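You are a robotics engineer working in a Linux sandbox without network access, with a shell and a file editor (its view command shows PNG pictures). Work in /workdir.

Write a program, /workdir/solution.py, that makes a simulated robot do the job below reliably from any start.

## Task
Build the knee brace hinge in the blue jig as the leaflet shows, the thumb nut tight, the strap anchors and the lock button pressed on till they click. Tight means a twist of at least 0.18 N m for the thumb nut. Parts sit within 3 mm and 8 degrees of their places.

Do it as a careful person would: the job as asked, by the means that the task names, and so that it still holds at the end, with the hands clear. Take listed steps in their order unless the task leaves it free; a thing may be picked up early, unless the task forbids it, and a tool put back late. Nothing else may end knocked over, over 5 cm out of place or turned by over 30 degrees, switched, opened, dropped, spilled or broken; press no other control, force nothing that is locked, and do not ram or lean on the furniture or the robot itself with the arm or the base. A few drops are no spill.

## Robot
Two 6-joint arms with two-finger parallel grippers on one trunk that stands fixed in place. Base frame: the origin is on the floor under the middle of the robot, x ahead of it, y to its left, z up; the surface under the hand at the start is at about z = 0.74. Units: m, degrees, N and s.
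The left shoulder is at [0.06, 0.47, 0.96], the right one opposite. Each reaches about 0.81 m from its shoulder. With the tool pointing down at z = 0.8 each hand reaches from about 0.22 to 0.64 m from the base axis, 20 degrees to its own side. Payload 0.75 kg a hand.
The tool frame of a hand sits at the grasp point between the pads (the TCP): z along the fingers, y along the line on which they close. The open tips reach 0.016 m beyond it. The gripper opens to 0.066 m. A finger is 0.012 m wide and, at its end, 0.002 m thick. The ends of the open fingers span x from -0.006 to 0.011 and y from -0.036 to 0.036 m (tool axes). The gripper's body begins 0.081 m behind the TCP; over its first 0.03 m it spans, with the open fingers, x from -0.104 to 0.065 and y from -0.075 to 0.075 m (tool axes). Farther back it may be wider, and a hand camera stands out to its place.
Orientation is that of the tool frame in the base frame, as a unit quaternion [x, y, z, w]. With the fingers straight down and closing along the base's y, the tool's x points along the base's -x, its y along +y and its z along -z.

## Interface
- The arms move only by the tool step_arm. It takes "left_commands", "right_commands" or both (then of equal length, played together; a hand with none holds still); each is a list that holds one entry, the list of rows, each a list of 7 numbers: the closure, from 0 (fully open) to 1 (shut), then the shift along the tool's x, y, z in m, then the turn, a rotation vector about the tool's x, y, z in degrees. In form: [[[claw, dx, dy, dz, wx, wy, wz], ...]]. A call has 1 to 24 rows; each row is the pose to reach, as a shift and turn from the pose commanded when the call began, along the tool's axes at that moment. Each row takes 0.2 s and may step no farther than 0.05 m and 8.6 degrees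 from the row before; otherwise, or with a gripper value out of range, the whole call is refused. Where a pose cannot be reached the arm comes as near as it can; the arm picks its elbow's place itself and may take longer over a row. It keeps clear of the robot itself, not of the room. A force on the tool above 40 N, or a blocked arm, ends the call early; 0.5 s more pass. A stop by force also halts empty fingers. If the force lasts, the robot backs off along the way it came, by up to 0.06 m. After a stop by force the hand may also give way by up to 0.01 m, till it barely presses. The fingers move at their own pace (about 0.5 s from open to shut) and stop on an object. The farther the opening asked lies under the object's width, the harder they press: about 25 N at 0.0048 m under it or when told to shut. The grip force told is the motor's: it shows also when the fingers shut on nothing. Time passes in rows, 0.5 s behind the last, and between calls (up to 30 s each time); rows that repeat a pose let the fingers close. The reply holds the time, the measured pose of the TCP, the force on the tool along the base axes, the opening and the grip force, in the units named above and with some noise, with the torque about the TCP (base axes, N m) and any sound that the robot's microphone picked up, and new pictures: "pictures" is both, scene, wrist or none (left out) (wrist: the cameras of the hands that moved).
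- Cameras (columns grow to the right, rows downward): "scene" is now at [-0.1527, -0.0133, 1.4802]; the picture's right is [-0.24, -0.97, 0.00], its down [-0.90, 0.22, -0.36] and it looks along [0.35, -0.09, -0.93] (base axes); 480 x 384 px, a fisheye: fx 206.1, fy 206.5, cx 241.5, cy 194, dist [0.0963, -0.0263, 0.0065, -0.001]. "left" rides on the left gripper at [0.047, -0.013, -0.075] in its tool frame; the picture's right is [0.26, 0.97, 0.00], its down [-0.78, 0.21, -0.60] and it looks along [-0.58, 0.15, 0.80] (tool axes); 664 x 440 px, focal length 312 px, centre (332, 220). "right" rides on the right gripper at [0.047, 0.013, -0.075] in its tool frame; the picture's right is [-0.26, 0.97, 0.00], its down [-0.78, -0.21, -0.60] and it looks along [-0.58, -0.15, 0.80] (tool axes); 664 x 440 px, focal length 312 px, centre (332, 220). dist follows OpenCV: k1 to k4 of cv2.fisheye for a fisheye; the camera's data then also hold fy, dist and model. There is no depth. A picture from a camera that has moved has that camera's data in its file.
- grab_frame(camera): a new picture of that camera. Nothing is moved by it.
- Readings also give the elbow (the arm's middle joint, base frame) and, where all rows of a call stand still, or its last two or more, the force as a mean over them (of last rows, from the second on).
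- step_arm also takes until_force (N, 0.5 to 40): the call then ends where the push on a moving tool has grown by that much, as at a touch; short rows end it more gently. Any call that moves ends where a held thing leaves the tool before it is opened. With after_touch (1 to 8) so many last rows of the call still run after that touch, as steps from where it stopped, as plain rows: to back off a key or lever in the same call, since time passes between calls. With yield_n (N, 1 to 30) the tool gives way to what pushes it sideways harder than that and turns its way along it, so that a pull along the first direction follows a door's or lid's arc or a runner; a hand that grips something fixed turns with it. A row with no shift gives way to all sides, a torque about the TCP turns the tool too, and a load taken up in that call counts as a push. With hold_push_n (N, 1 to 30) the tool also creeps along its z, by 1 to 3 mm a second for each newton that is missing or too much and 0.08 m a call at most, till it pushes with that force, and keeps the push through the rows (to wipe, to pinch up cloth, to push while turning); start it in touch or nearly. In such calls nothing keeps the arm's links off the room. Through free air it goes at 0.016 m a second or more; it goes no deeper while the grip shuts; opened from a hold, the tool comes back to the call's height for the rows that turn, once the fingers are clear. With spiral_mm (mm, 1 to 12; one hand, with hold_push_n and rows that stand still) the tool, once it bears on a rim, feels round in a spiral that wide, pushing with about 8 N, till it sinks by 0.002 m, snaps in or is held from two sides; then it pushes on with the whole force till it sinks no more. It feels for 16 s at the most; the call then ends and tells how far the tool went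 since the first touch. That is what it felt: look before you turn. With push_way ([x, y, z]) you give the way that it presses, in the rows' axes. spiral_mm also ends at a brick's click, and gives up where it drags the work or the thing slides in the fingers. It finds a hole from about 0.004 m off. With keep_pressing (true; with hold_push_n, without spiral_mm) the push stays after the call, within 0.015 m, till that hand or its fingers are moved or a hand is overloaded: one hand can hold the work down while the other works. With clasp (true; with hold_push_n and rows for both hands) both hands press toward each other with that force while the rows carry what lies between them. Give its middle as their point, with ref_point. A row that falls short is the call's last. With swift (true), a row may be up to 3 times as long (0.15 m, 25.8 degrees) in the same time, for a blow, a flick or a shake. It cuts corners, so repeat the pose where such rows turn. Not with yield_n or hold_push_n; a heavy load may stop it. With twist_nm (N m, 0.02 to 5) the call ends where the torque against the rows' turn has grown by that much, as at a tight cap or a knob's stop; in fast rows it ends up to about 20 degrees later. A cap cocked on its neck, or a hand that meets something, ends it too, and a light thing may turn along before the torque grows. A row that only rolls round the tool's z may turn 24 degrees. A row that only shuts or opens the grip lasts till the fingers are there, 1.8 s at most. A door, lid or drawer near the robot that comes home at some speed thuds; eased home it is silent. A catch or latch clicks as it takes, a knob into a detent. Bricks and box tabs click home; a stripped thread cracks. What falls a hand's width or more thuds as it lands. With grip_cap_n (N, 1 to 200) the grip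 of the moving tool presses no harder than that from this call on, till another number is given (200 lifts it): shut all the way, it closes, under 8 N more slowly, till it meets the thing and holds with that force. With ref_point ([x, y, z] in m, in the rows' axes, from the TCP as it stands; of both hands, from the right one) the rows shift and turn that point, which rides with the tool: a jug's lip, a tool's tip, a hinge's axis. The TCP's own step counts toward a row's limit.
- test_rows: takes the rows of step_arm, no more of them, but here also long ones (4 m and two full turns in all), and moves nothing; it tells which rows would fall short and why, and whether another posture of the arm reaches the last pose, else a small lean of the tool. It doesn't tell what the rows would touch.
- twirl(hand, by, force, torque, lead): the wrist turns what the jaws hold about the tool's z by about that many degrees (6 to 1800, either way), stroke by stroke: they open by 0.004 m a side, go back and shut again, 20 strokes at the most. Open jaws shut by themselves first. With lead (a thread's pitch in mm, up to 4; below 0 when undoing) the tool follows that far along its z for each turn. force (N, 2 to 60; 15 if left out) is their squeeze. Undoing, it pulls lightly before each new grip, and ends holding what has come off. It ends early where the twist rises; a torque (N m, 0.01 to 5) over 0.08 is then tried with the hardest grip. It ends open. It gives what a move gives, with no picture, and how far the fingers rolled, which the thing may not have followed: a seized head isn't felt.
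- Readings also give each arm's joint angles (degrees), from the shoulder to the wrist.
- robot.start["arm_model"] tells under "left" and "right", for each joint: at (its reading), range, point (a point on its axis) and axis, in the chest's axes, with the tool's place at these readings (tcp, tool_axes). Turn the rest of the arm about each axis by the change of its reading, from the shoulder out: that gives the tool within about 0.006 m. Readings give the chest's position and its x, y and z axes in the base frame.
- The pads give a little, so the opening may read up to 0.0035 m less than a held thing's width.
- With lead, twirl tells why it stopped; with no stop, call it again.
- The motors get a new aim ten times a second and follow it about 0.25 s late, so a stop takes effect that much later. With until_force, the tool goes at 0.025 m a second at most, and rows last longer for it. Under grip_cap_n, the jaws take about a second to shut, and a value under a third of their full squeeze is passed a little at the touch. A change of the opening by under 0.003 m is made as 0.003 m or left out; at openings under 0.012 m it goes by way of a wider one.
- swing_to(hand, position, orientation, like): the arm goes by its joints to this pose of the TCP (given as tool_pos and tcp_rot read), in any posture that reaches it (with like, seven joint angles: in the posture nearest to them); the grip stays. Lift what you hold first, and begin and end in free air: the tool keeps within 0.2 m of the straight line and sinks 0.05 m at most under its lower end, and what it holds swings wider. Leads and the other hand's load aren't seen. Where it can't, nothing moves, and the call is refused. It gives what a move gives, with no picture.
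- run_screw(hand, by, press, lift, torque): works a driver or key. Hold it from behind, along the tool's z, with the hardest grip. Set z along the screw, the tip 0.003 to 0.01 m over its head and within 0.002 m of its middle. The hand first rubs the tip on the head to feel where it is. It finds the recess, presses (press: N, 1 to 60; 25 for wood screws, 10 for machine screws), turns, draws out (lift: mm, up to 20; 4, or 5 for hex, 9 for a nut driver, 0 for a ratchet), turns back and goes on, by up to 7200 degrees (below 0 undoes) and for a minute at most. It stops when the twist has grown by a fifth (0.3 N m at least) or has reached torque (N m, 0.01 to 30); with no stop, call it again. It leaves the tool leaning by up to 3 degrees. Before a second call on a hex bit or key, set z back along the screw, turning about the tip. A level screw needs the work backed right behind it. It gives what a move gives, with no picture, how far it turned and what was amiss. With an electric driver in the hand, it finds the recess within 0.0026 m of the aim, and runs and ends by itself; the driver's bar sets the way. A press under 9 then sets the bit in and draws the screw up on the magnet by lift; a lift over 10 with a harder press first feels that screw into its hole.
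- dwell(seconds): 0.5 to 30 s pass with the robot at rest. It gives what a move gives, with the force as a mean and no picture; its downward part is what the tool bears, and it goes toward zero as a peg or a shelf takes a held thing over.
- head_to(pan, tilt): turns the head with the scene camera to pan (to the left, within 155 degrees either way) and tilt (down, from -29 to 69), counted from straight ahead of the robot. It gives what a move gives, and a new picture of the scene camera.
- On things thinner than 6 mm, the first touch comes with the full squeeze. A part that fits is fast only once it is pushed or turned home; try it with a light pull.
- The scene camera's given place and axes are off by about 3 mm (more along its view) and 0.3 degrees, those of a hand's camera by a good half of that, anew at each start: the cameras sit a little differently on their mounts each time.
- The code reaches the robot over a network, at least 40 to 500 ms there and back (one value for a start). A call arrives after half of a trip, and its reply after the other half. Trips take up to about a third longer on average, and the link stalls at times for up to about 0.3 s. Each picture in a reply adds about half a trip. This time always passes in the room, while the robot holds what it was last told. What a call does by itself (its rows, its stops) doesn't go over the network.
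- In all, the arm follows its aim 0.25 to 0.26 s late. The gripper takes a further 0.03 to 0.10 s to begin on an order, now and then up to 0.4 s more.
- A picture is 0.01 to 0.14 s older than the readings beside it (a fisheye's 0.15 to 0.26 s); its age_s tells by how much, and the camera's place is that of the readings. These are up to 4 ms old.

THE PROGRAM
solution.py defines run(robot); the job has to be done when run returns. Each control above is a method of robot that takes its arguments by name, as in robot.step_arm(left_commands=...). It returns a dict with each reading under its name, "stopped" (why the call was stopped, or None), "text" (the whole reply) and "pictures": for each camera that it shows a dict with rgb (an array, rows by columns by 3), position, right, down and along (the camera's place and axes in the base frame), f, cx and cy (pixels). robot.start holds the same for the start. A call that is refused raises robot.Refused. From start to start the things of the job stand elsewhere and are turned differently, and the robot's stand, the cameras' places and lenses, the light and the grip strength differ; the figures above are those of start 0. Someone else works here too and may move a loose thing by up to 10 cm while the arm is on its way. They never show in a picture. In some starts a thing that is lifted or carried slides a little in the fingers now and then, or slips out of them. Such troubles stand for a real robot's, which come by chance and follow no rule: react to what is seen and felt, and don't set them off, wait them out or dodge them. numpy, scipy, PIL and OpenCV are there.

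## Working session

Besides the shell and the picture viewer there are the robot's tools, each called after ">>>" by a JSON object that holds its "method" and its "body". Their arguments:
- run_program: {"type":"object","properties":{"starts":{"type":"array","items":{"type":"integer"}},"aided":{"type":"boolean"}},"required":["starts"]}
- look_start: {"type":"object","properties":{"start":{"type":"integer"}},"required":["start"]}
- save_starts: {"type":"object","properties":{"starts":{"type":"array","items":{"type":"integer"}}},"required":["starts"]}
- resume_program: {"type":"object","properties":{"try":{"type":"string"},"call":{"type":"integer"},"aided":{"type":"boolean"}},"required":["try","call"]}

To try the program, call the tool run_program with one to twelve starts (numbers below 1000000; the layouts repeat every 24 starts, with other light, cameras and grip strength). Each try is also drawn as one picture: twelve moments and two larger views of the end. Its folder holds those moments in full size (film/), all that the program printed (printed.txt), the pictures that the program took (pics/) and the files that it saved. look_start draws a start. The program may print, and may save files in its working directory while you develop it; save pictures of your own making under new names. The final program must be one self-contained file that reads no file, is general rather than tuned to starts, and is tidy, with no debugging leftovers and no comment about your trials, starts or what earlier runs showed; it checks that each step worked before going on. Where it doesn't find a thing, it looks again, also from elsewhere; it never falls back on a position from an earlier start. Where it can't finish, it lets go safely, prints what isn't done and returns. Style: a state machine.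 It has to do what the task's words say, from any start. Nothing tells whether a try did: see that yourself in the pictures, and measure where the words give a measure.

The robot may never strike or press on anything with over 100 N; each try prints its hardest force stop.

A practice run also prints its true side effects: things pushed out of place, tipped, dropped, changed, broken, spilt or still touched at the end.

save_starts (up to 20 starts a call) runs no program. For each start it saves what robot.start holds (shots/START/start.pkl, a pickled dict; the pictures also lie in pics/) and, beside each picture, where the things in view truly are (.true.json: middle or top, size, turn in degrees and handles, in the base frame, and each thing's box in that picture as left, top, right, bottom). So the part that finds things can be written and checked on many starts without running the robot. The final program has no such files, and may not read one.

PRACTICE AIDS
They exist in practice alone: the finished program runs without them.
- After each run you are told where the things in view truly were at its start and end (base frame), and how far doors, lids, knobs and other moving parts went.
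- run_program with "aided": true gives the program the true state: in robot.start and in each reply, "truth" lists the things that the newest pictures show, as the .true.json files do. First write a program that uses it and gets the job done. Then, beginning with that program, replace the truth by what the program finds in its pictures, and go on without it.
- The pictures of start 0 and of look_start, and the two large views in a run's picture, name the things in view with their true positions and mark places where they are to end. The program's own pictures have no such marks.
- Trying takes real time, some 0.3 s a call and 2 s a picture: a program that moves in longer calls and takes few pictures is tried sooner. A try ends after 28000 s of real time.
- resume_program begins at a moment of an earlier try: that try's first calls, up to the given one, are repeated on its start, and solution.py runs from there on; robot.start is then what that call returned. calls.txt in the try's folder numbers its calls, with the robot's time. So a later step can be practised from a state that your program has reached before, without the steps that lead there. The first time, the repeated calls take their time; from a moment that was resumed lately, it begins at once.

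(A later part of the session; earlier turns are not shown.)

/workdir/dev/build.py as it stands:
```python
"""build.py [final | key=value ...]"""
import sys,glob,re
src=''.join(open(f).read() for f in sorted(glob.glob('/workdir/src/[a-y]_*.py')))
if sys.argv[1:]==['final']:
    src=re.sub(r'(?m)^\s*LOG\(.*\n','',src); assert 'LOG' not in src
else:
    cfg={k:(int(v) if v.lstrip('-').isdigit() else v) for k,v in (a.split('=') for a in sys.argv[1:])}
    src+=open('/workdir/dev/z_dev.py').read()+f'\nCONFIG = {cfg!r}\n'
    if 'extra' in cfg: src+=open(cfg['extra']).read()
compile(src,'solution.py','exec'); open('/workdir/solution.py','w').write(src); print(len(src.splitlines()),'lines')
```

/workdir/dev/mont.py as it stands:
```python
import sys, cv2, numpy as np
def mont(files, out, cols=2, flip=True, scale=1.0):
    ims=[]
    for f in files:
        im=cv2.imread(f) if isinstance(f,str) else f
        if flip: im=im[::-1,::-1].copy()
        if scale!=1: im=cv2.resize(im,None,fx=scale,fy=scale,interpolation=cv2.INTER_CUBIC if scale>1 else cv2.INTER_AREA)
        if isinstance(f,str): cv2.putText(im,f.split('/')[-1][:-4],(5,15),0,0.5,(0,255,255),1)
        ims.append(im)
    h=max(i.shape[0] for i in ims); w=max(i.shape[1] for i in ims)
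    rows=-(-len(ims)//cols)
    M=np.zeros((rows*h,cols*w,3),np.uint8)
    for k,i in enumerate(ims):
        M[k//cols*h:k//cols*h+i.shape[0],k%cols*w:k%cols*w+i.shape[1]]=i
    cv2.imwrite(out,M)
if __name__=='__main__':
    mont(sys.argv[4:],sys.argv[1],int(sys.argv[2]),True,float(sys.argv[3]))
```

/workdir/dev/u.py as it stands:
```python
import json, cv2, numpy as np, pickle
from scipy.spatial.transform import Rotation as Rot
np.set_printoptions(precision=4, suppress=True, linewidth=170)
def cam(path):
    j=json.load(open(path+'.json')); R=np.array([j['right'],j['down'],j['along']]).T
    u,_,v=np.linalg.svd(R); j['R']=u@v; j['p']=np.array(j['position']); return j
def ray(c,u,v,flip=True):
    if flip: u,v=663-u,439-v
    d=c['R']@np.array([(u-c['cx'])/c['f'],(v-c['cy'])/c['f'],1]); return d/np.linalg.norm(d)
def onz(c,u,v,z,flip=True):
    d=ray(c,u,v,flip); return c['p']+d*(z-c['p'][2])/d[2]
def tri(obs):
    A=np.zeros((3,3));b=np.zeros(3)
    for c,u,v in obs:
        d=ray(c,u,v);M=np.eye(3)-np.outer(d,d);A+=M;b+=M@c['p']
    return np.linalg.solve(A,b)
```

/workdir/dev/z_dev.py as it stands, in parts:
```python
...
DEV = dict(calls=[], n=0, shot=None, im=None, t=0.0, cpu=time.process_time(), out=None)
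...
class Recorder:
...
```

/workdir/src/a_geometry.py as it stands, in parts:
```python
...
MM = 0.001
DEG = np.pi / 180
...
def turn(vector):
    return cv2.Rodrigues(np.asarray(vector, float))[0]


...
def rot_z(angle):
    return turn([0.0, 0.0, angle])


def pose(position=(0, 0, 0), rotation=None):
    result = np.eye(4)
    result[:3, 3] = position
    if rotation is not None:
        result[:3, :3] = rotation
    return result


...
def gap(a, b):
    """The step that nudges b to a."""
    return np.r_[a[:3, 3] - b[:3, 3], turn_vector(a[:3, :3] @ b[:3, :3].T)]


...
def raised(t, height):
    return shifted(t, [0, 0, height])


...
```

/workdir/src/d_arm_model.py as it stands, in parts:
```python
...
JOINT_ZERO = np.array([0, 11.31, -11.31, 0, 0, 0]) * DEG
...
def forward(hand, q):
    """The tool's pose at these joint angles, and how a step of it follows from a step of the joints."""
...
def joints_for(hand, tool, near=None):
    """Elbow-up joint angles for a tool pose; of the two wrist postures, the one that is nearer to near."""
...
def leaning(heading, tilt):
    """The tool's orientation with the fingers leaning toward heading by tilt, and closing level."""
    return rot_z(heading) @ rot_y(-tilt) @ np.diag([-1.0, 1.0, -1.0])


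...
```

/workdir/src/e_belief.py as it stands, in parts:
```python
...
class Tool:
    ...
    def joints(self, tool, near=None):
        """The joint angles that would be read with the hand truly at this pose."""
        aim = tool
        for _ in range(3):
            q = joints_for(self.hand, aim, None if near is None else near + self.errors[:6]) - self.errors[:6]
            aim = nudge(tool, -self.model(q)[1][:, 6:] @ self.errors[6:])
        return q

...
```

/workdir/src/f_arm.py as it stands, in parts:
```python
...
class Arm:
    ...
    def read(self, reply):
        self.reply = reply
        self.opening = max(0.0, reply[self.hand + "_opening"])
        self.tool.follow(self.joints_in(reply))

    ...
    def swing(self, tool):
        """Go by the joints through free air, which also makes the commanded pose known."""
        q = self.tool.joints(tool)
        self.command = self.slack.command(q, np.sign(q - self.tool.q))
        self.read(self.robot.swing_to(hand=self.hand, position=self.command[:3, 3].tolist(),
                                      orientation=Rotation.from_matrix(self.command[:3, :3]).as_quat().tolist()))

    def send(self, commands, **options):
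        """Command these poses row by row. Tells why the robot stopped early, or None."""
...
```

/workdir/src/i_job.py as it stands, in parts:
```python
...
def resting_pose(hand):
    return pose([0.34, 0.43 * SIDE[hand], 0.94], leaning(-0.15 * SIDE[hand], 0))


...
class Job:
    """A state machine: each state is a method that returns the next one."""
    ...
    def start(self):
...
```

```bash
cd /workdir; grep -h "entry\|seat:" runs/014_start[45]/log.txt | cut -c1-110 | awk 'NR%1==0' | head -60; grep -h missing runs/014*/log.txt
```

```text
[ 44   77.1]   entry: miss [ 0.1  0.4 -0.1] [-0.2  0.1 -0.2] F [ 0. -1. -0.] open 49.1
[ 45   77.1]   entry: miss [-0.2  0.4  0.2] [-0.1 -0.  -0.1] F [ 0. -1. -0.] open 49.1
[ 46   78.6]   seat: miss [0.  0.4 0.4] [-0.1  0.1 -0.2] F [-3.  2.  1.] open 49.1
[ 77  121.9]   entry: miss [0.  0.  0.1] [ 0.  -0.   0.1] F [ 0. -1.  1.] open 49.1
[ 78  121.9]   entry: miss [ 0.2 -0.1  0.2] [-0.  -0.   0.1] F [ 0. -1.  1.] open 49.1
[ 79  123.4]   seat: miss [0.3 0.5 0.1] [-0.1  0.2  0.2] F [-3.  2.  0.] open 49.1
[105  166.8]   entry: miss [1.2 0.7 4. ] [-0.7 -0.1  0.2] F [-9. -7.  7.] open 49.1
[106  166.8]   entry: miss [2.5 0.7 4.1] [-0.8 -0.2  0.1] F [-9. -7.  7.] open 49.1
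[116  176.9]   entry: miss [1.7 0.8 4.6] [-0.2 -0.2  0.1] F [-10.  -7.   7.] open 49.1
[117  176.9]   entry: miss [3.  0.9 4.8] [-0.3 -0.2  0.1] F [-10.  -7.   7.] open 49.1
[131  192.4]   entry: miss [1.  0.8 3.6] [-0.2 -0.6  0.1] F [-10.  -7.   6.] open 49.1
[132  192.4]   entry: miss [2.2 0.5 3.6] [-0.2 -0.5  0.1] F [-10.  -7.   6.] open 49.1
[144  205.1]   entry: miss [1.4 0.3 4.7] [-0.6  0.1 -0.5] F [-11.  -9.   8.] open 49.1
[145  205.1]   entry: miss [2.7 0.5 4.6] [-0.6  0.  -0.4] F [-11.  -9.   8.] open 49.1
[ 41   84.6]   entry: miss [ 0.3 -0.2  0.7] [-0. -0.  0.] F [ 2. -0.  1.] open 49.1
[ 42   84.6]   entry: miss [-0.4  0.1  1. ] [ 0.1 -0.   0.1] F [ 2. -0.  1.] open 49.1
[ 43   86.7]   seat: miss [ 1.1 -0.2  0.8] [ 0.1 -0.1 -0.1] F [-1.  1.  1.] open 49.1
[ 74  139.9]   entry: miss [ 0.8 -0.7  3. ] [-0.2 -0.3 -0.2] F [-0.  2.  1.] open 49.1
[ 75  139.9]   entry: miss [-0.3 -0.5  3.1] [-0.3 -0.3 -0.1] F [-0.  2.  1.] open 49.1
[ 90  160.4]   entry: miss [ 1.5 -1.   4.5] [-0.4 -0.4  0.2] F [-2.  1.  2.] open 49.1
[ 91  160.4]   entry: miss [ 0.4 -0.6  4.5] [-0.3 -0.5  0.4] F [-2.  1.  2.] open 49.1
[104  178.3]   entry: miss [ 1.5 -0.9  3. ] [-0.3 -0.5 -0.6] F [-1.  1.  1.] open 49.1
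[105  178.3]   entry: miss [ 0.2 -0.6  3.3] [-0.3 -0.6 -0.2] F [-1.  1.  1.] open 49.1
[119  197.5]   entry: miss [1.  0.3 3.7] [-0.2 -0.5 -0.2] F [-2.  1.  1.] open 49.1
[120  197.5]   entry: miss [-0.1  0.5  3.9] [-0.1 -0.5 -0.1] F [-2.  1.  1.] open 49.1
[ 13   25.0] missing []
[ 25   42.9] missing []
[ 11   23.6] missing []
[ 11   22.5] missing []
[ 27   47.9] missing ['cuff']
[ 27   55.4] missing ['cuff']
```

```bash
cd /workdir; cat > dev/joints.py <<'E'
exec(open('/workdir/dev/lib.py').read())
def track(r,hand):
    C=pickle.load(open(glob.glob(f'/workdir/runs/{r}*')[0]+'/calls.pkl','rb')); cmd=None; out=[]; qp=None
    for n,name,kw,rep in C:
        if name=='swing_to' and kw['hand']==hand: cmd=pose(kw['position'],Rotation.from_quat(kw['orientation']).as_matrix()); rows=[cmd]
        elif name=='step_arm' and hand+'_commands' in kw and cmd is not None:
            rows=[cmd@pose(t[1:4],turn(np.multiply(t[4:],DEG))) for t in kw[hand+'_commands'][0]]; cmd=rows[-1]
        else: continue
        T=pose(rep[hand+'_tool_pos'],Rotation.from_quat(rep[hand+'_tcp_rot']).as_matrix()); qr=np.delete(rep[hand+'_joint angles'],2)*DEG+JOINT_ZERO
        q=joints_for(hand,T,qr); out.append(dict(n=n,t=rep['t'],q=q,qr=qr,qp=qp if qp is not None else q,rows=np.array([joints_for(hand,c,q) for c in rows]),cmd=cmd,T=T,F=rep[hand+'_force'],stopped=rep['stopped'],kw=kw)); qp=q
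    return out
if __name__=='__main__':
    np.set_printoptions(precision=2,floatmode='fixed',sign=' ')
    for o in track(sys.argv[1],sys.argv[2]):
        if int(sys.argv[3])<=o['n']<=int(sys.argv[4]):
            print(f"{o['n']:3d} r{len(o['rows']):2d} q",(o['q']/DEG).round(0).astype(int),'dq',(o['q']-o['qp'])/DEG,'q-cmd',(o['q']-o['rows'][-1])/DEG)
E
python3 dev/joints.py 014_start3 right 74 125
```

```text
 74 r23 q [-11  25 131 -56 -22  28] dq [-23.66  10.67  33.87 -57.02 -92.75  26.34] q-cmd [ 0.30  0.17 -0.39 -0.79  0.68  0.29]
 76 r15 q [ -7  36 125 -42 -24  17] dq [  4.06  10.77  -6.46  14.47  -1.93 -10.97] q-cmd [-0.15 -0.00  0.82  0.18  0.60  0.04]
 78 r 3 q [ -7  36 125 -43 -25  17] dq [-0.30  0.43 -0.02 -0.79 -0.58  0.16] q-cmd [ 0.22  0.23  0.50 -0.17  0.30  0.05]
 79 r 3 q [ -8  36 125 -43 -26  18] dq [-0.43  0.00 -0.08  0.11 -0.60  0.74] q-cmd [ 0.02  0.74  0.20 -0.40  0.46  0.64]
 80 r 3 q [ -7  36 125 -42 -26  17] dq [ 0.27 -0.01  0.05  0.61 -0.21 -0.50] q-cmd [-0.18  0.74  0.33  0.48  0.18 -0.58]
 81 r 5 q [ -7  40 124 -38 -29  13] dq [-0.04  4.00 -0.39  4.32 -2.82 -4.79] q-cmd [-0.06  0.21  0.93  0.36  0.18 -0.22]
 82 r 2 q [ -7  40 124 -38 -28  13] dq [ 0.06  0.02 -0.20 -0.49  0.10  0.36] q-cmd [ 0.01  0.22  0.74 -0.13  0.28  0.14]
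 83 r 5 q [ -8  34 125 -46 -25  22] dq [-0.07 -6.16  0.57 -7.50  3.83  8.68] q-cmd [-0.08  1.72 -0.50 -0.68 -0.04  0.46]
 85 r19 q [ 46  61  57 -50  43  80] dq [ 53.56  27.17 -68.01  -4.75  67.36  58.18] q-cmd [-0.31  0.50  1.35  0.09 -0.12  0.01]
 87 r11 q [ 44  68  48 -48  42  75] dq [-2.40  6.32 -8.68  2.12 -0.48 -4.75] q-cmd [ 0.15  0.54  1.36  0.02 -0.05  0.33]
 88 r 3 q [ 44  68  48 -48  42  75] dq [ 0.00 -0.01 -0.24  0.33 -0.14 -0.24] q-cmd [-0.35  1.44  0.51  0.48 -0.05 -0.15]
 89 r 3 q [ 44  68  48 -48  42  75] dq [ 0.12 -0.09  0.20 -0.05 -0.18  0.01] q-cmd [-0.23  1.37  0.95 -0.15 -0.56  0.10]
 90 r 3 q [ 44  68  48 -48  43  75] dq [-0.03  0.13 -0.43  0.41  0.78 -0.33] q-cmd [ 0.26  1.54  0.42  0.50  0.34 -0.18]
 91 r 3 q [ 44  68  47 -47  43  75] dq [ 0.03  0.02 -0.25  0.39  0.46 -0.11] q-cmd [-0.26  1.47  0.52  0.55  0.29 -0.02]
 93 r 3 q [ 44  68  48 -48  43  75] dq [ 0.17 -0.24  0.44 -0.98 -0.45  0.57] q-cmd [-0.17  2.19  0.01  0.53  0.38 -0.57]
 94 r 3 q [ 44  68  49 -49  42  76] dq [ 0.05  0.12  0.90 -0.91 -0.49  1.29] q-cmd [ 0.40  0.47  0.88 -0.34 -0.07  0.64]
 95 r 3 q [ 44  68  48 -49  42  76] dq [-0.11  0.01 -0.61  0.40  0.19 -0.63] q-cmd [ 0.32  1.36  1.30 -0.18 -0.07  0.67]
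 97 r 3 q [ 44  68  48 -49  43  76] dq [-0.02  0.00 -0.46  0.21  0.77 -0.10] q-cmd [-0.32  1.09  1.02 -0.15  0.00  0.48]
 98 r 3 q [ 44  68  48 -48  43  75] dq [ 0.00 -0.02  0.00  0.13  0.10 -0.25] q-cmd [-0.35  1.34  0.81  0.23  0.16 -0.11]
 99 r 3 q [ 44  68  48 -48  43  75] dq [ 0.01  0.01 -0.06  0.04  0.05 -0.04] q-cmd [-0.35  1.35  0.77  0.15  0.08  0.09]
100 r 3 q [ 44  68  48 -48  43  75] dq [ 0.22  0.01 -0.03 -0.02  0.11  0.06] q-cmd [-0.15  1.37  0.78  0.10  0.15  0.18]
101 r 3 q [ 44  68  48 -48  43  75] dq [-0.22  0.05 -0.10  0.10 -0.13 -0.00] q-cmd [ 0.13  1.40  0.72  0.21 -0.08  0.13]
103 r 6 q [ 44  69  47 -49  43  76] dq [-0.09  1.57 -0.91 -0.97 -0.78  0.82] q-cmd [-0.03  0.34  1.01  0.36  0.09 -0.72]
105 r 3 q [ 44  69  46 -48  43  75] dq [-0.11 -0.61 -0.42  1.09  0.60 -1.52] q-cmd [-0.04  2.21  0.32  0.30 -0.05  0.05]
106 r 4 q [ 44  68  48 -48  43  75] dq [ 0.17 -0.65  1.50  0.00 -0.47  0.48] q-cmd [-0.28  2.43  0.06  0.36  0.14 -0.30]
107 r 3 q [ 44  68  48 -48  43  75] dq [ 0.01 -0.10  0.22  0.03  0.17 -0.04] q-cmd [-0.00  2.42  0.23  0.39  0.19  0.06]
108 r 3 q [ 44  68  48 -48  42  75] dq [ 0.01 -0.23  0.28 -0.33 -0.32  0.00] q-cmd [ 0.00  2.26  0.46  0.06  0.01  0.11]
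110 r 3 q [ 44  68  48 -49  42  76] dq [-0.02 -0.04  0.11 -0.23 -0.01  0.41] q-cmd [ 0.01  2.24  0.54 -0.29  0.10  0.03]
111 r 3 q [ 44  68  48 -49  42  76] dq [ 0.01 -0.06 -0.04 -0.15 -0.34  0.09] q-cmd [ 0.01  1.38  0.73 -0.05 -0.04  0.22]
112 r 3 q [ 44  68  48 -49  42  76] dq [ 0.00 -0.01  0.00  0.01  0.01 -0.01] q-cmd [ 0.00  1.44  0.80  0.08 -0.24  0.15]
113 r 3 q [ 44  68  48 -49  42  76] dq [ 0.01  0.00 -0.03  0.02  0.02 -0.02] q-cmd [ 0.01  1.44  0.77  0.10 -0.21  0.13]
114 r 3 q [ 44  68  48 -49  42  76] dq [-0.00 -0.03  0.07 -0.03 -0.02  0.04] q-cmd [ 0.00  1.41  0.85  0.06 -0.28  0.18]
115 r 3 q [ 44  68  48 -49  42  76] dq [-0.01 -0.02  0.03 -0.01 -0.02  0.01] q-cmd [-0.01  1.41  0.87  0.04 -0.28  0.19]
117 r 3 q [ 44  68  48 -48  43  75] dq [ 0.03  0.06 -0.12  0.76  0.64 -0.39] q-cmd [ 0.04  2.19  0.48  0.27  0.32  0.14]
118 r 3 q [ 44  68  48 -48  43  75] dq [ 0.00  0.01 -0.21 -0.16 -0.03  0.06] q-cmd [ 0.31  0.53  1.16  0.37  0.41  0.18]
120 r 5 q [ 44  69  47 -49  43  76] dq [-0.01  1.47 -0.89 -0.54 -0.23  0.49] q-cmd [ 0.03  0.33  1.16  0.61  0.49 -0.72]
122 r 3 q [ 44  69  47 -48  43  75] dq [-0.01 -0.41 -0.16  0.62  0.33 -1.23] q-cmd [ 0.00  2.53  0.62 -0.03 -0.56  0.32]
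123 r 4 q [ 44  68  48 -48  43  75] dq [-0.08 -0.66  0.69 -0.14 -0.12  0.32] q-cmd [ 0.22  2.52  0.12  0.00  0.20 -0.29]
124 r 3 q [ 44  68  48 -48  43  75] dq [ 0.05 -0.04 -0.03  0.16 -0.18  0.12] q-cmd [-0.29  1.42  0.75  0.30 -0.14  0.23]
125 r 3 q [ 44  68  48 -48  43  75] dq [ 0.04  0.03 -0.03 -0.00  0.03  0.03] q-cmd [ 0.03  1.48  0.77  0.13 -0.30  0.15]
```

```bash
cd /workdir; cat > /tmp/x1.py <<'E'

def run(robot):
    pan=robot.start['head pan, tilt'][0]; robot=Recorder(robot); job=Job(robot); arm=job.arms['right']; job.arms['left'].swing(resting_pose('left'))
    T=pose([.585,-.0,.90],leaning(40*DEG,42*DEG)); arm.swing(T)
    def byq(dq):
        q=joints_for('right',arm.command); arm.send([forward('right',q+np.array(dq)*DEG)[0]])
    if abs(pan+13.9)<.1:
        for s in (.08,.2,.4,.9):
            byq([0,0,0,0,-5,0]); byq([0,0,0,0,1,0])
            for k in range(12): byq([0,0,0,0,s,0])
            byq([0,0,0,0,4-12*s,0])
    elif abs(pan-5.8)<.1:
        for s in (.5,1,2,4):
            arm.send([raised(arm.command,.03)]); arm.send([raised(arm.command,-.03)])
            for k in range(12): arm.send([raised(arm.command,-s*MM)])
            arm.send([raised(arm.command,12*s*MM)])
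    else:
        for s in (1,3,10):
            for k in range(12):
                c=arm.command; q=joints_for('right',c); arm.send([forward('right',q+np.array([0,0,0,0,s/3.5,0])*DEG)[0],c])
        for s in (1,4):
            for k in range(10): byq([0,0,0,0,0,s])
    pickle.dump(DEV['calls'], open('calls.pkl', 'wb'))
E
python3 dev/build.py extra=/tmp/x1.py
```

```text
1640 lines
```

>>> {"method": "run_program", "body": {"starts": [0,1,2]}}

```text
start 0: the program ran to its end; ended at 54 s after 62 calls; force stops 0; side effects: none; picture: runs/015_start0/film.png
truly, at the start (base frame, m): round knee pad middle [0.657, 0.335, 0.745], turned -87.0 degrees; hinge hub middle [0.684, 0.426, 0.763], turned -90.0 degrees; long thigh bar middle [0.455, 0.146, 0.764], turned -93.0 degrees; nylon washer middle [0.388, -0.019, 0.759], turned -93.0 degrees; short calf bar middle [0.4, 0.157, 0.76], turned -93.0 degrees; nylon washer middle [0.442, -0.082, 0.759], turned -93.0 degrees; angle plate middle [0.41, -0.201, 0.762], turned -93.0 degrees; green stop pin middle [0.385, -0.08, 0.765], turned -93.0 degrees; red stop pin middle [0.383, -0.122, 0.765], turned -93.0 degrees; padded cuff middle [0.406, 0.33, 0.753], turned -112.0 degrees; padded cuff middle [0.417, 0.427, 0.753], turned -110.0 degrees; padded cuff middle [0.462, -0.322, 0.753], turned -86.0 degrees; padded cuff middle [0.509, -0.473, 0.753], turned -72.0 degrees; thumb nut middle [0.656, -0.278, 0.752], turned -113.0 degrees; lock button middle [0.771, -0.35, 0.747], turned -117.0 degrees; strap anchor middle [0.57, 0.363, 0.747], turned -79.0 degrees
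truly, at the end (base frame, m): round knee pad middle [0.657, 0.335, 0.745], turned -87.0 degrees; hinge hub middle [0.684, 0.426, 0.763], turned -90.0 degrees; long thigh bar middle [0.455, 0.146, 0.764], turned -93.0 degrees; nylon washer middle [0.388, -0.019, 0.759], turned -93.0 degrees; short calf bar middle [0.4, 0.157, 0.76], turned -93.0 degrees; nylon washer middle [0.442, -0.082, 0.759], turned -93.0 degrees; angle plate middle [0.41, -0.201, 0.762], turned -93.0 degrees; green stop pin middle [0.385, -0.08, 0.765], turned -93.0 degrees; red stop pin middle [0.383, -0.122, 0.765], turned -93.0 degrees; padded cuff middle [0.406, 0.33, 0.753], turned -112.0 degrees; padded cuff middle [0.417, 0.427, 0.753], turned -110.0 degrees; padded cuff middle [0.462, -0.322, 0.753], turned -86.0 degrees; padded cuff middle [0.509, -0.473, 0.753], turned -72.0 degrees; thumb nut middle [0.656, -0.278, 0.752], turned -113.0 degrees; strap anchor middle [0.57, 0.363, 0.747], turned -79.0 degrees; strap anchor middle [0.579, 0.451, 0.747], turned -55.0 degrees

start 1: the program ran to its end; ended at 52 s after 62 calls; force stops 0; side effects: none; picture: runs/015_start1/film.png
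truly, at the start (base frame, m): round knee pad middle [0.74, 0.311, 0.745], turned -93.0 degrees; hinge hub middle [0.752, 0.439, 0.763], turned -98.0 degrees; nylon washer middle [0.436, -0.013, 0.759], turned -91.0 degrees; long thigh bar middle [0.439, 0.156, 0.764], turned -91.0 degrees; nylon washer middle [0.379, -0.012, 0.759], turned -91.0 degrees; short calf bar middle [0.384, 0.165, 0.76], turned -91.0 degrees; nylon washer middle [0.435, -0.073, 0.759], turned -91.0 degrees; angle plate middle [0.408, -0.193, 0.762], turned -91.0 degrees; green stop pin middle [0.378, -0.073, 0.765], turned -91.0 degrees; red stop pin middle [0.377, -0.115, 0.765], turned -91.0 degrees; padded cuff middle [0.441, 0.34, 0.753], turned -92.0 degrees; padded cuff middle [0.46, 0.477, 0.753], turned -93.0 degrees; padded cuff middle [0.431, -0.287, 0.753], turned -93.0 degrees; padded cuff middle [0.448, -0.414, 0.753], turned -83.0 degrees; thumb nut middle [0.658, -0.316, 0.752], turned -128.0 degrees; strap anchor middle [0.582, 0.363, 0.747], turned -102.0 degrees
truly, at the end (base frame, m): round knee pad middle [0.74, 0.311, 0.745], turned -93.0 degrees; hinge hub middle [0.752, 0.439, 0.763], turned -98.0 degrees; nylon washer middle [0.436, -0.013, 0.759], turned -91.0 degrees; long thigh bar middle [0.439, 0.156, 0.764], turned -91.0 degrees; nylon washer middle [0.379, -0.012, 0.759], turned -91.0 degrees; short calf bar middle [0.384, 0.165, 0.76], turned -91.0 degrees; nylon washer middle [0.435, -0.073, 0.759], turned -91.0 degrees; angle plate middle [0.408, -0.193, 0.762], turned -91.0 degrees; green stop pin middle [0.378, -0.073, 0.765], turned -91.0 degrees; red stop pin middle [0.377, -0.115, 0.765], turned -91.0 degrees; padded cuff middle [0.441, 0.34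, 0.753], turned -92.0 degrees; padded cuff middle [0.46, 0.477, 0.753], turned -93.0 degrees; padded cuff middle [0.431, -0.287, 0.753], turned -93.0 degrees; padded cuff middle [0.448, -0.414, 0.753], turned -83.0 degrees; strap anchor middle [0.582, 0.363, 0.747], turned -102.0 degrees; strap anchor middle [0.471, 0.408, 0.747], turned -85.0 degrees

start 2: the program ran to its end; ended at 72 s after 58 calls; force stops 0; side effects: none; picture: runs/015_start2/film.png
truly, at the start (base frame, m): round knee pad middle [0.661, 0.317, 0.745], turned -116.0 degrees; hinge hub middle [0.765, 0.428, 0.763], turned -77.0 degrees; nylon washer middle [0.466, -0.029, 0.759], turned -91.0 degrees; long thigh bar middle [0.469, 0.14, 0.764], turned -91.0 degrees; nylon washer middle [0.409, -0.027, 0.759], turned -91.0 degrees; short calf bar middle [0.414, 0.15, 0.76], turned -91.0 degrees; nylon washer middle [0.465, -0.088, 0.759], turned -91.0 degrees; angle plate middle [0.437, -0.208, 0.762], turned -91.0 degrees; green stop pin middle [0.408, -0.088, 0.765], turned -91.0 degrees; red stop pin middle [0.407, -0.13, 0.765], turned -91.0 degrees; padded cuff middle [0.434, 0.323, 0.753], turned -103.0 degrees; padded cuff middle [0.431, 0.448, 0.753], turned -59.0 degrees; padded cuff middle [0.459, -0.313, 0.753], turned -93.0 degrees; padded cuff middle [0.429, -0.433, 0.753], turned -66.0 degrees; thumb nut middle [0.694, -0.278, 0.752], turned -73.0 degrees; lock button middle [0.769, -0.41, 0.747], turned -92.0 degrees
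truly, at the end (base frame, m): round knee pad middle [0.661, 0.317, 0.745], turned -116.0 degrees; hinge hub middle [0.765, 0.428, 0.763], turned -77.0 degrees; nylon washer middle [0.466, -0.029, 0.759], turned -91.0 degrees; long thigh bar middle [0.469, 0.14, 0.764], turned -91.0 degrees; nylon washer middle [0.409, -0.027, 0.759], turned -91.0 degrees; short calf bar middle [0.414, 0.15, 0.76], turned -91.0 degrees; nylon washer middle [0.465, -0.088, 0.759], turned -91.0 degrees; angle plate middle [0.437, -0.208, 0.762], turned -91.0 degrees; padded cuff middle [0.434, 0.323, 0.753], turned -103.0 degrees; padded cuff middle [0.431, 0.448, 0.753], turned -59.0 degrees; padded cuff middle [0.459, -0.313, 0.753], turned -93.0 degrees; padded cuff middle [0.429, -0.433, 0.753], turned -66.0 degrees; thumb nut middle [0.694, -0.278, 0.752], turned -73.0 degrees; strap anchor middle [0.547, 0.322, 0.747], turned -96.0 degrees; strap anchor middle [0.543, 0.427, 0.747], turned -97.0 degrees; strap anchor middle [0.557, -0.303, 0.747], turned -127.0 degrees
```

```bash
cd /workdir; cat > /tmp/t3.py <<'E'
exec(open('/workdir/dev/joints.py').read().split('if __name__')[0])
np.set_printoptions(precision=2,floatmode='fixed',sign=' ',linewidth=200)
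O=track('015_start0','right')[1:]
for i in range(4):
    S=O[i*15+1:i*15+14]; print('bend',np.array([(o['q']-o['rows'][-1])[4]/DEG for o in S])); print(' roll',np.array([(o['q']-o['rows'][-1])[3]/DEG for o in S])); print(' elbo',np.array([(o['q']-o['rows'][-1])[2]/DEG for o in S]))
O=track('015_start1','right')[1:]
for i in range(4):
    S=O[i*15+1:i*15+14]; G=np.array([gap(o['T'],o['cmd']) for o in S]); R=rot_z(-40*DEG)
    P=G[:,:3]@R.T/MM; print('rad',P[:,0]); print(' lat',P[:,1]); print(' z  ',P[:,2])
    for j in (1,2,4): print('   j',j,np.array([(o['q']-o['rows'][-1])[j]/DEG for o in S]))
O=track('015_start2','right')[1:]
for i in range(3): print('outback',np.array([(o['q']-o['rows'][-1])[4]/DEG for o in O[i*12:i*12+12]]))
for i in range(2):
    for j in (4,5): print('spin',j,np.array([(o['q']-o['rows'][-1])[j]/DEG for o in O[36+i*10:46+i*10]]))
E
python3 /tmp/t3.py
```

```text
bend [-0.33 -0.40 -0.60  0.40  0.35  0.12 -0.01 -0.13 -0.23  0.10 -0.24 -0.03 -0.14]
 roll [ 0.11 -0.05 -0.22  0.28  0.28  0.13  0.13  0.13  0.11  0.06  0.17  0.05  0.04]
 elbo [ 1.32  1.37  1.39  0.95  0.90  0.69  0.74  0.79  0.77  0.81  0.99  0.75  0.76]
bend [ 0.10 -0.04  0.02  0.25 -0.02 -0.23  0.44 -0.15 -0.41  0.79  0.41  0.00  0.77]
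 roll [-0.43 -0.72 -0.23 -0.56 -0.24 -0.24 -0.33 -0.37 -0.38 -0.20 -0.10 -0.25 -0.27]
 elbo [ 0.80  0.82  0.75  0.69  0.74  0.74  0.31  0.73  0.76  0.39  0.49  0.56  0.13]
bend [-0.35  0.34 -0.01  0.01  0.08 -0.01 -0.21 -0.22  0.30  0.38  0.25  0.04  0.16]
 roll [-0.11  0.04  0.32  0.07  0.15 -0.12  0.00  0.46  0.04 -0.15  0.21  0.30  0.27]
 elbo [ 0.48  0.61  0.59  0.67  0.81  0.78  0.79  0.91  0.78  0.74  0.84  0.70  0.72]
bend [-0.26  0.27 -0.25  0.43 -0.33 -0.38 -0.39  0.47  0.32  0.32 -0.29  0.14 -0.27]
 roll [ 0.12  0.25  0.01  0.10 -0.04  0.27  0.10 -0.04  0.15  0.12 -0.14  0.26  0.06]
 elbo [ 0.61  0.80  0.77  0.82  0.92  0.91  0.79  0.64  0.77  0.62  0.72  0.64  0.85]
rad [-1.12 -1.39 -2.29 -2.35 -2.34 -2.33 -2.56 -2.48 -2.45 -2.37 -2.50 -2.41 -2.55]
 lat [ 1.57  1.48  1.27  1.27  1.21  1.15  1.42  1.43  1.09  1.11  1.03  0.91  0.97]
 z   [ -8.01  -9.81 -13.01 -13.02 -12.82 -12.73 -12.53 -12.44 -12.34 -11.94 -11.65 -11.35 -11.36]
   j 1 [ 0.84  0.97  0.92  0.91  0.90  0.90  0.72  0.75  0.75  0.69  0.71  0.72  0.68]
   j 2 [-0.61 -0.59  0.04  0.08  0.05  0.03  0.40  0.34  0.31  0.40  0.26  0.18  0.26]
   j 4 [ 0.93  0.96  0.53  0.51  0.54  0.56  0.23  0.27  0.30  0.17  0.39  0.46  0.42]
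rad [-3.12 -3.03 -2.53 -2.66 -2.57 -2.06 -2.83 -2.82 -2.38 -2.15 -2.01 -2.64 -2.89]
 lat [ 0.90  0.84  0.95  0.95  0.89  0.86  0.87  0.87  0.92  0.87  1.03  1.05  0.88]
 z   [-15.27 -14.98 -13.69 -13.00 -12.11 -10.62 -13.73 -12.84 -11.75 -10.86  -9.67 -11.38 -11.99]
   j 1 [ 0.84  0.87  0.88  0.81  0.80  0.79  0.91  0.87  0.75  0.73  0.72  0.61  0.63]
   j 2 [ 0.56  0.47  0.26  0.26  0.11 -0.09  0.15  0.05  0.19  0.12 -0.10  0.44  0.47]
   j 4 [ 0.22  0.30  0.35  0.42  0.58  0.64  0.58  0.71  0.39  0.41  0.64  0.20  0.25]
rad [-1.56 -1.93 -2.05 -2.01 -1.42 -2.41 -1.96 -2.87 -2.35 -2.09 -2.91 -3.05 -2.86]
 lat [ 0.98  0.67  0.66  0.53  0.59  0.79  0.84  0.98  0.96  0.78  0.71  0.99  0.73]
 z   [-12.71 -13.23 -13.15 -12.57 -10.29 -12.31 -10.83 -12.95 -10.97 -10.19 -11.41 -11.83 -10.35]
   j 1 [ 1.14  1.05  1.02  1.01  0.92  0.79  0.79  0.70  0.67  0.62  0.63  0.63  0.54]
   j 2 [-0.42 -0.16 -0.11 -0.21 -0.36  0.23 -0.01  0.52  0.26  0.27  0.36  0.45  0.38]
   j 4 [ 0.76  0.60  0.59  0.69  0.68  0.34  0.46  0.13  0.28  0.18  0.36  0.27  0.33]
rad [-1.75 -3.11 -2.33 -3.28 -2.59 -1.70 -2.09 -2.10 -1.79 -2.87 -2.53 -2.40 -1.91]
 lat [ 0.82  0.65  0.53  0.53  0.61  0.78  0.98  0.86  1.12  1.12  1.09  0.98  0.83]
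 z   [-17.60 -20.87 -16.34 -17.30 -12.77 -10.04 -10.61  -9.38 -10.15 -10.82  -8.69 -10.46  -9.12]
   j 1 [ 1.59  1.44  1.29  1.15  0.98  0.86  0.85  0.72  0.89  0.66  0.57  0.77  0.81]
   j 2 [-0.52  0.31 -0.14  0.25 -0.18 -0.29 -0.22 -0.16 -0.35  0.19  0.02 -0.05 -0.36]
   j 4 [ 0.80  0.26  0.59  0.46  0.83  0.68  0.71  0.68  0.71  0.46  0.62  0.53  0.77]
outback [ 0.21 -0.17 -0.06 -0.02  0.00  0.00  0.03  0.01  0.14  0.31  0.33  0.32]
outback [ 0.83  0.06  0.36  0.47  0.67  0.83  0.46  0.56  0.79  0.78  0.57  0.62]
outback [ 0.15  0.25  0.75  0.79  0.81  0.47  0.39  0.27  0.30  0.40  0.30  0.64]
spin 4 [ 0.05  0.00 -0.04  0.33 -0.35 -0.12  0.09 -0.13 -0.15  0.15]
spin 5 [-0.17 -0.15 -0.04 -0.65 -0.54 -0.45  0.03 -0.64 -0.55 -0.38]
spin 4 [-0.17  0.15  0.17  0.19  0.26  0.33  0.39  0.24  0.29  0.24]
spin 5 [-0.46 -0.38 -0.42 -0.73 -1.07 -0.28 -0.45 -0.63 -0.56 -0.61]
```

```bash
cd /workdir && wc -l src/*.py dev/*.py && ls runs
```

```text
   172 src/a_geometry.py
   122 src/b_models.py
   327 src/c_vision.py
    64 src/d_arm_model.py
   155 src/e_belief.py
   182 src/f_arm.py
   155 src/g_scene.py
   117 src/h_plan.py
   242 src/i_job.py
    17 dev/armerr.py
    22 dev/armerr2.py
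    45 dev/ba0.py
    48 dev/base0.py
    10 dev/build.py
    18 dev/colours.py
     6 dev/dyn.py
    11 dev/dyn2.py
    30 dev/dyn3.py
     8 dev/dyn4.py
    11 dev/dyn5.py
    22 dev/dyn6.py
    38 dev/fit_finger.py
    92 dev/fit_model.py
    16 dev/joints.py
    22 dev/lib.py
    20 dev/mfit.py
    54 dev/models_p.py
    17 dev/mont.py
     7 dev/ov.py
    32 dev/rp.py
     4 dev/sub.py
    20 dev/t_plan.py
    11 dev/t_scene.py
    17 dev/t_start.py
    16 dev/u.py
    79 dev/z_dev.py
  2229 total
002_start1
003_start0
004_start0
005_start0
006_start0
007_start0
008_start0
009_start0
009_start1
009_start2
010_start0
011_start0
012_start0
012_start1
013_start0
013_start1
013_start2
014_start0
014_start1
014_start2
014_start3
014_start4
014_start5
015_start0
015_start1
015_start2
```

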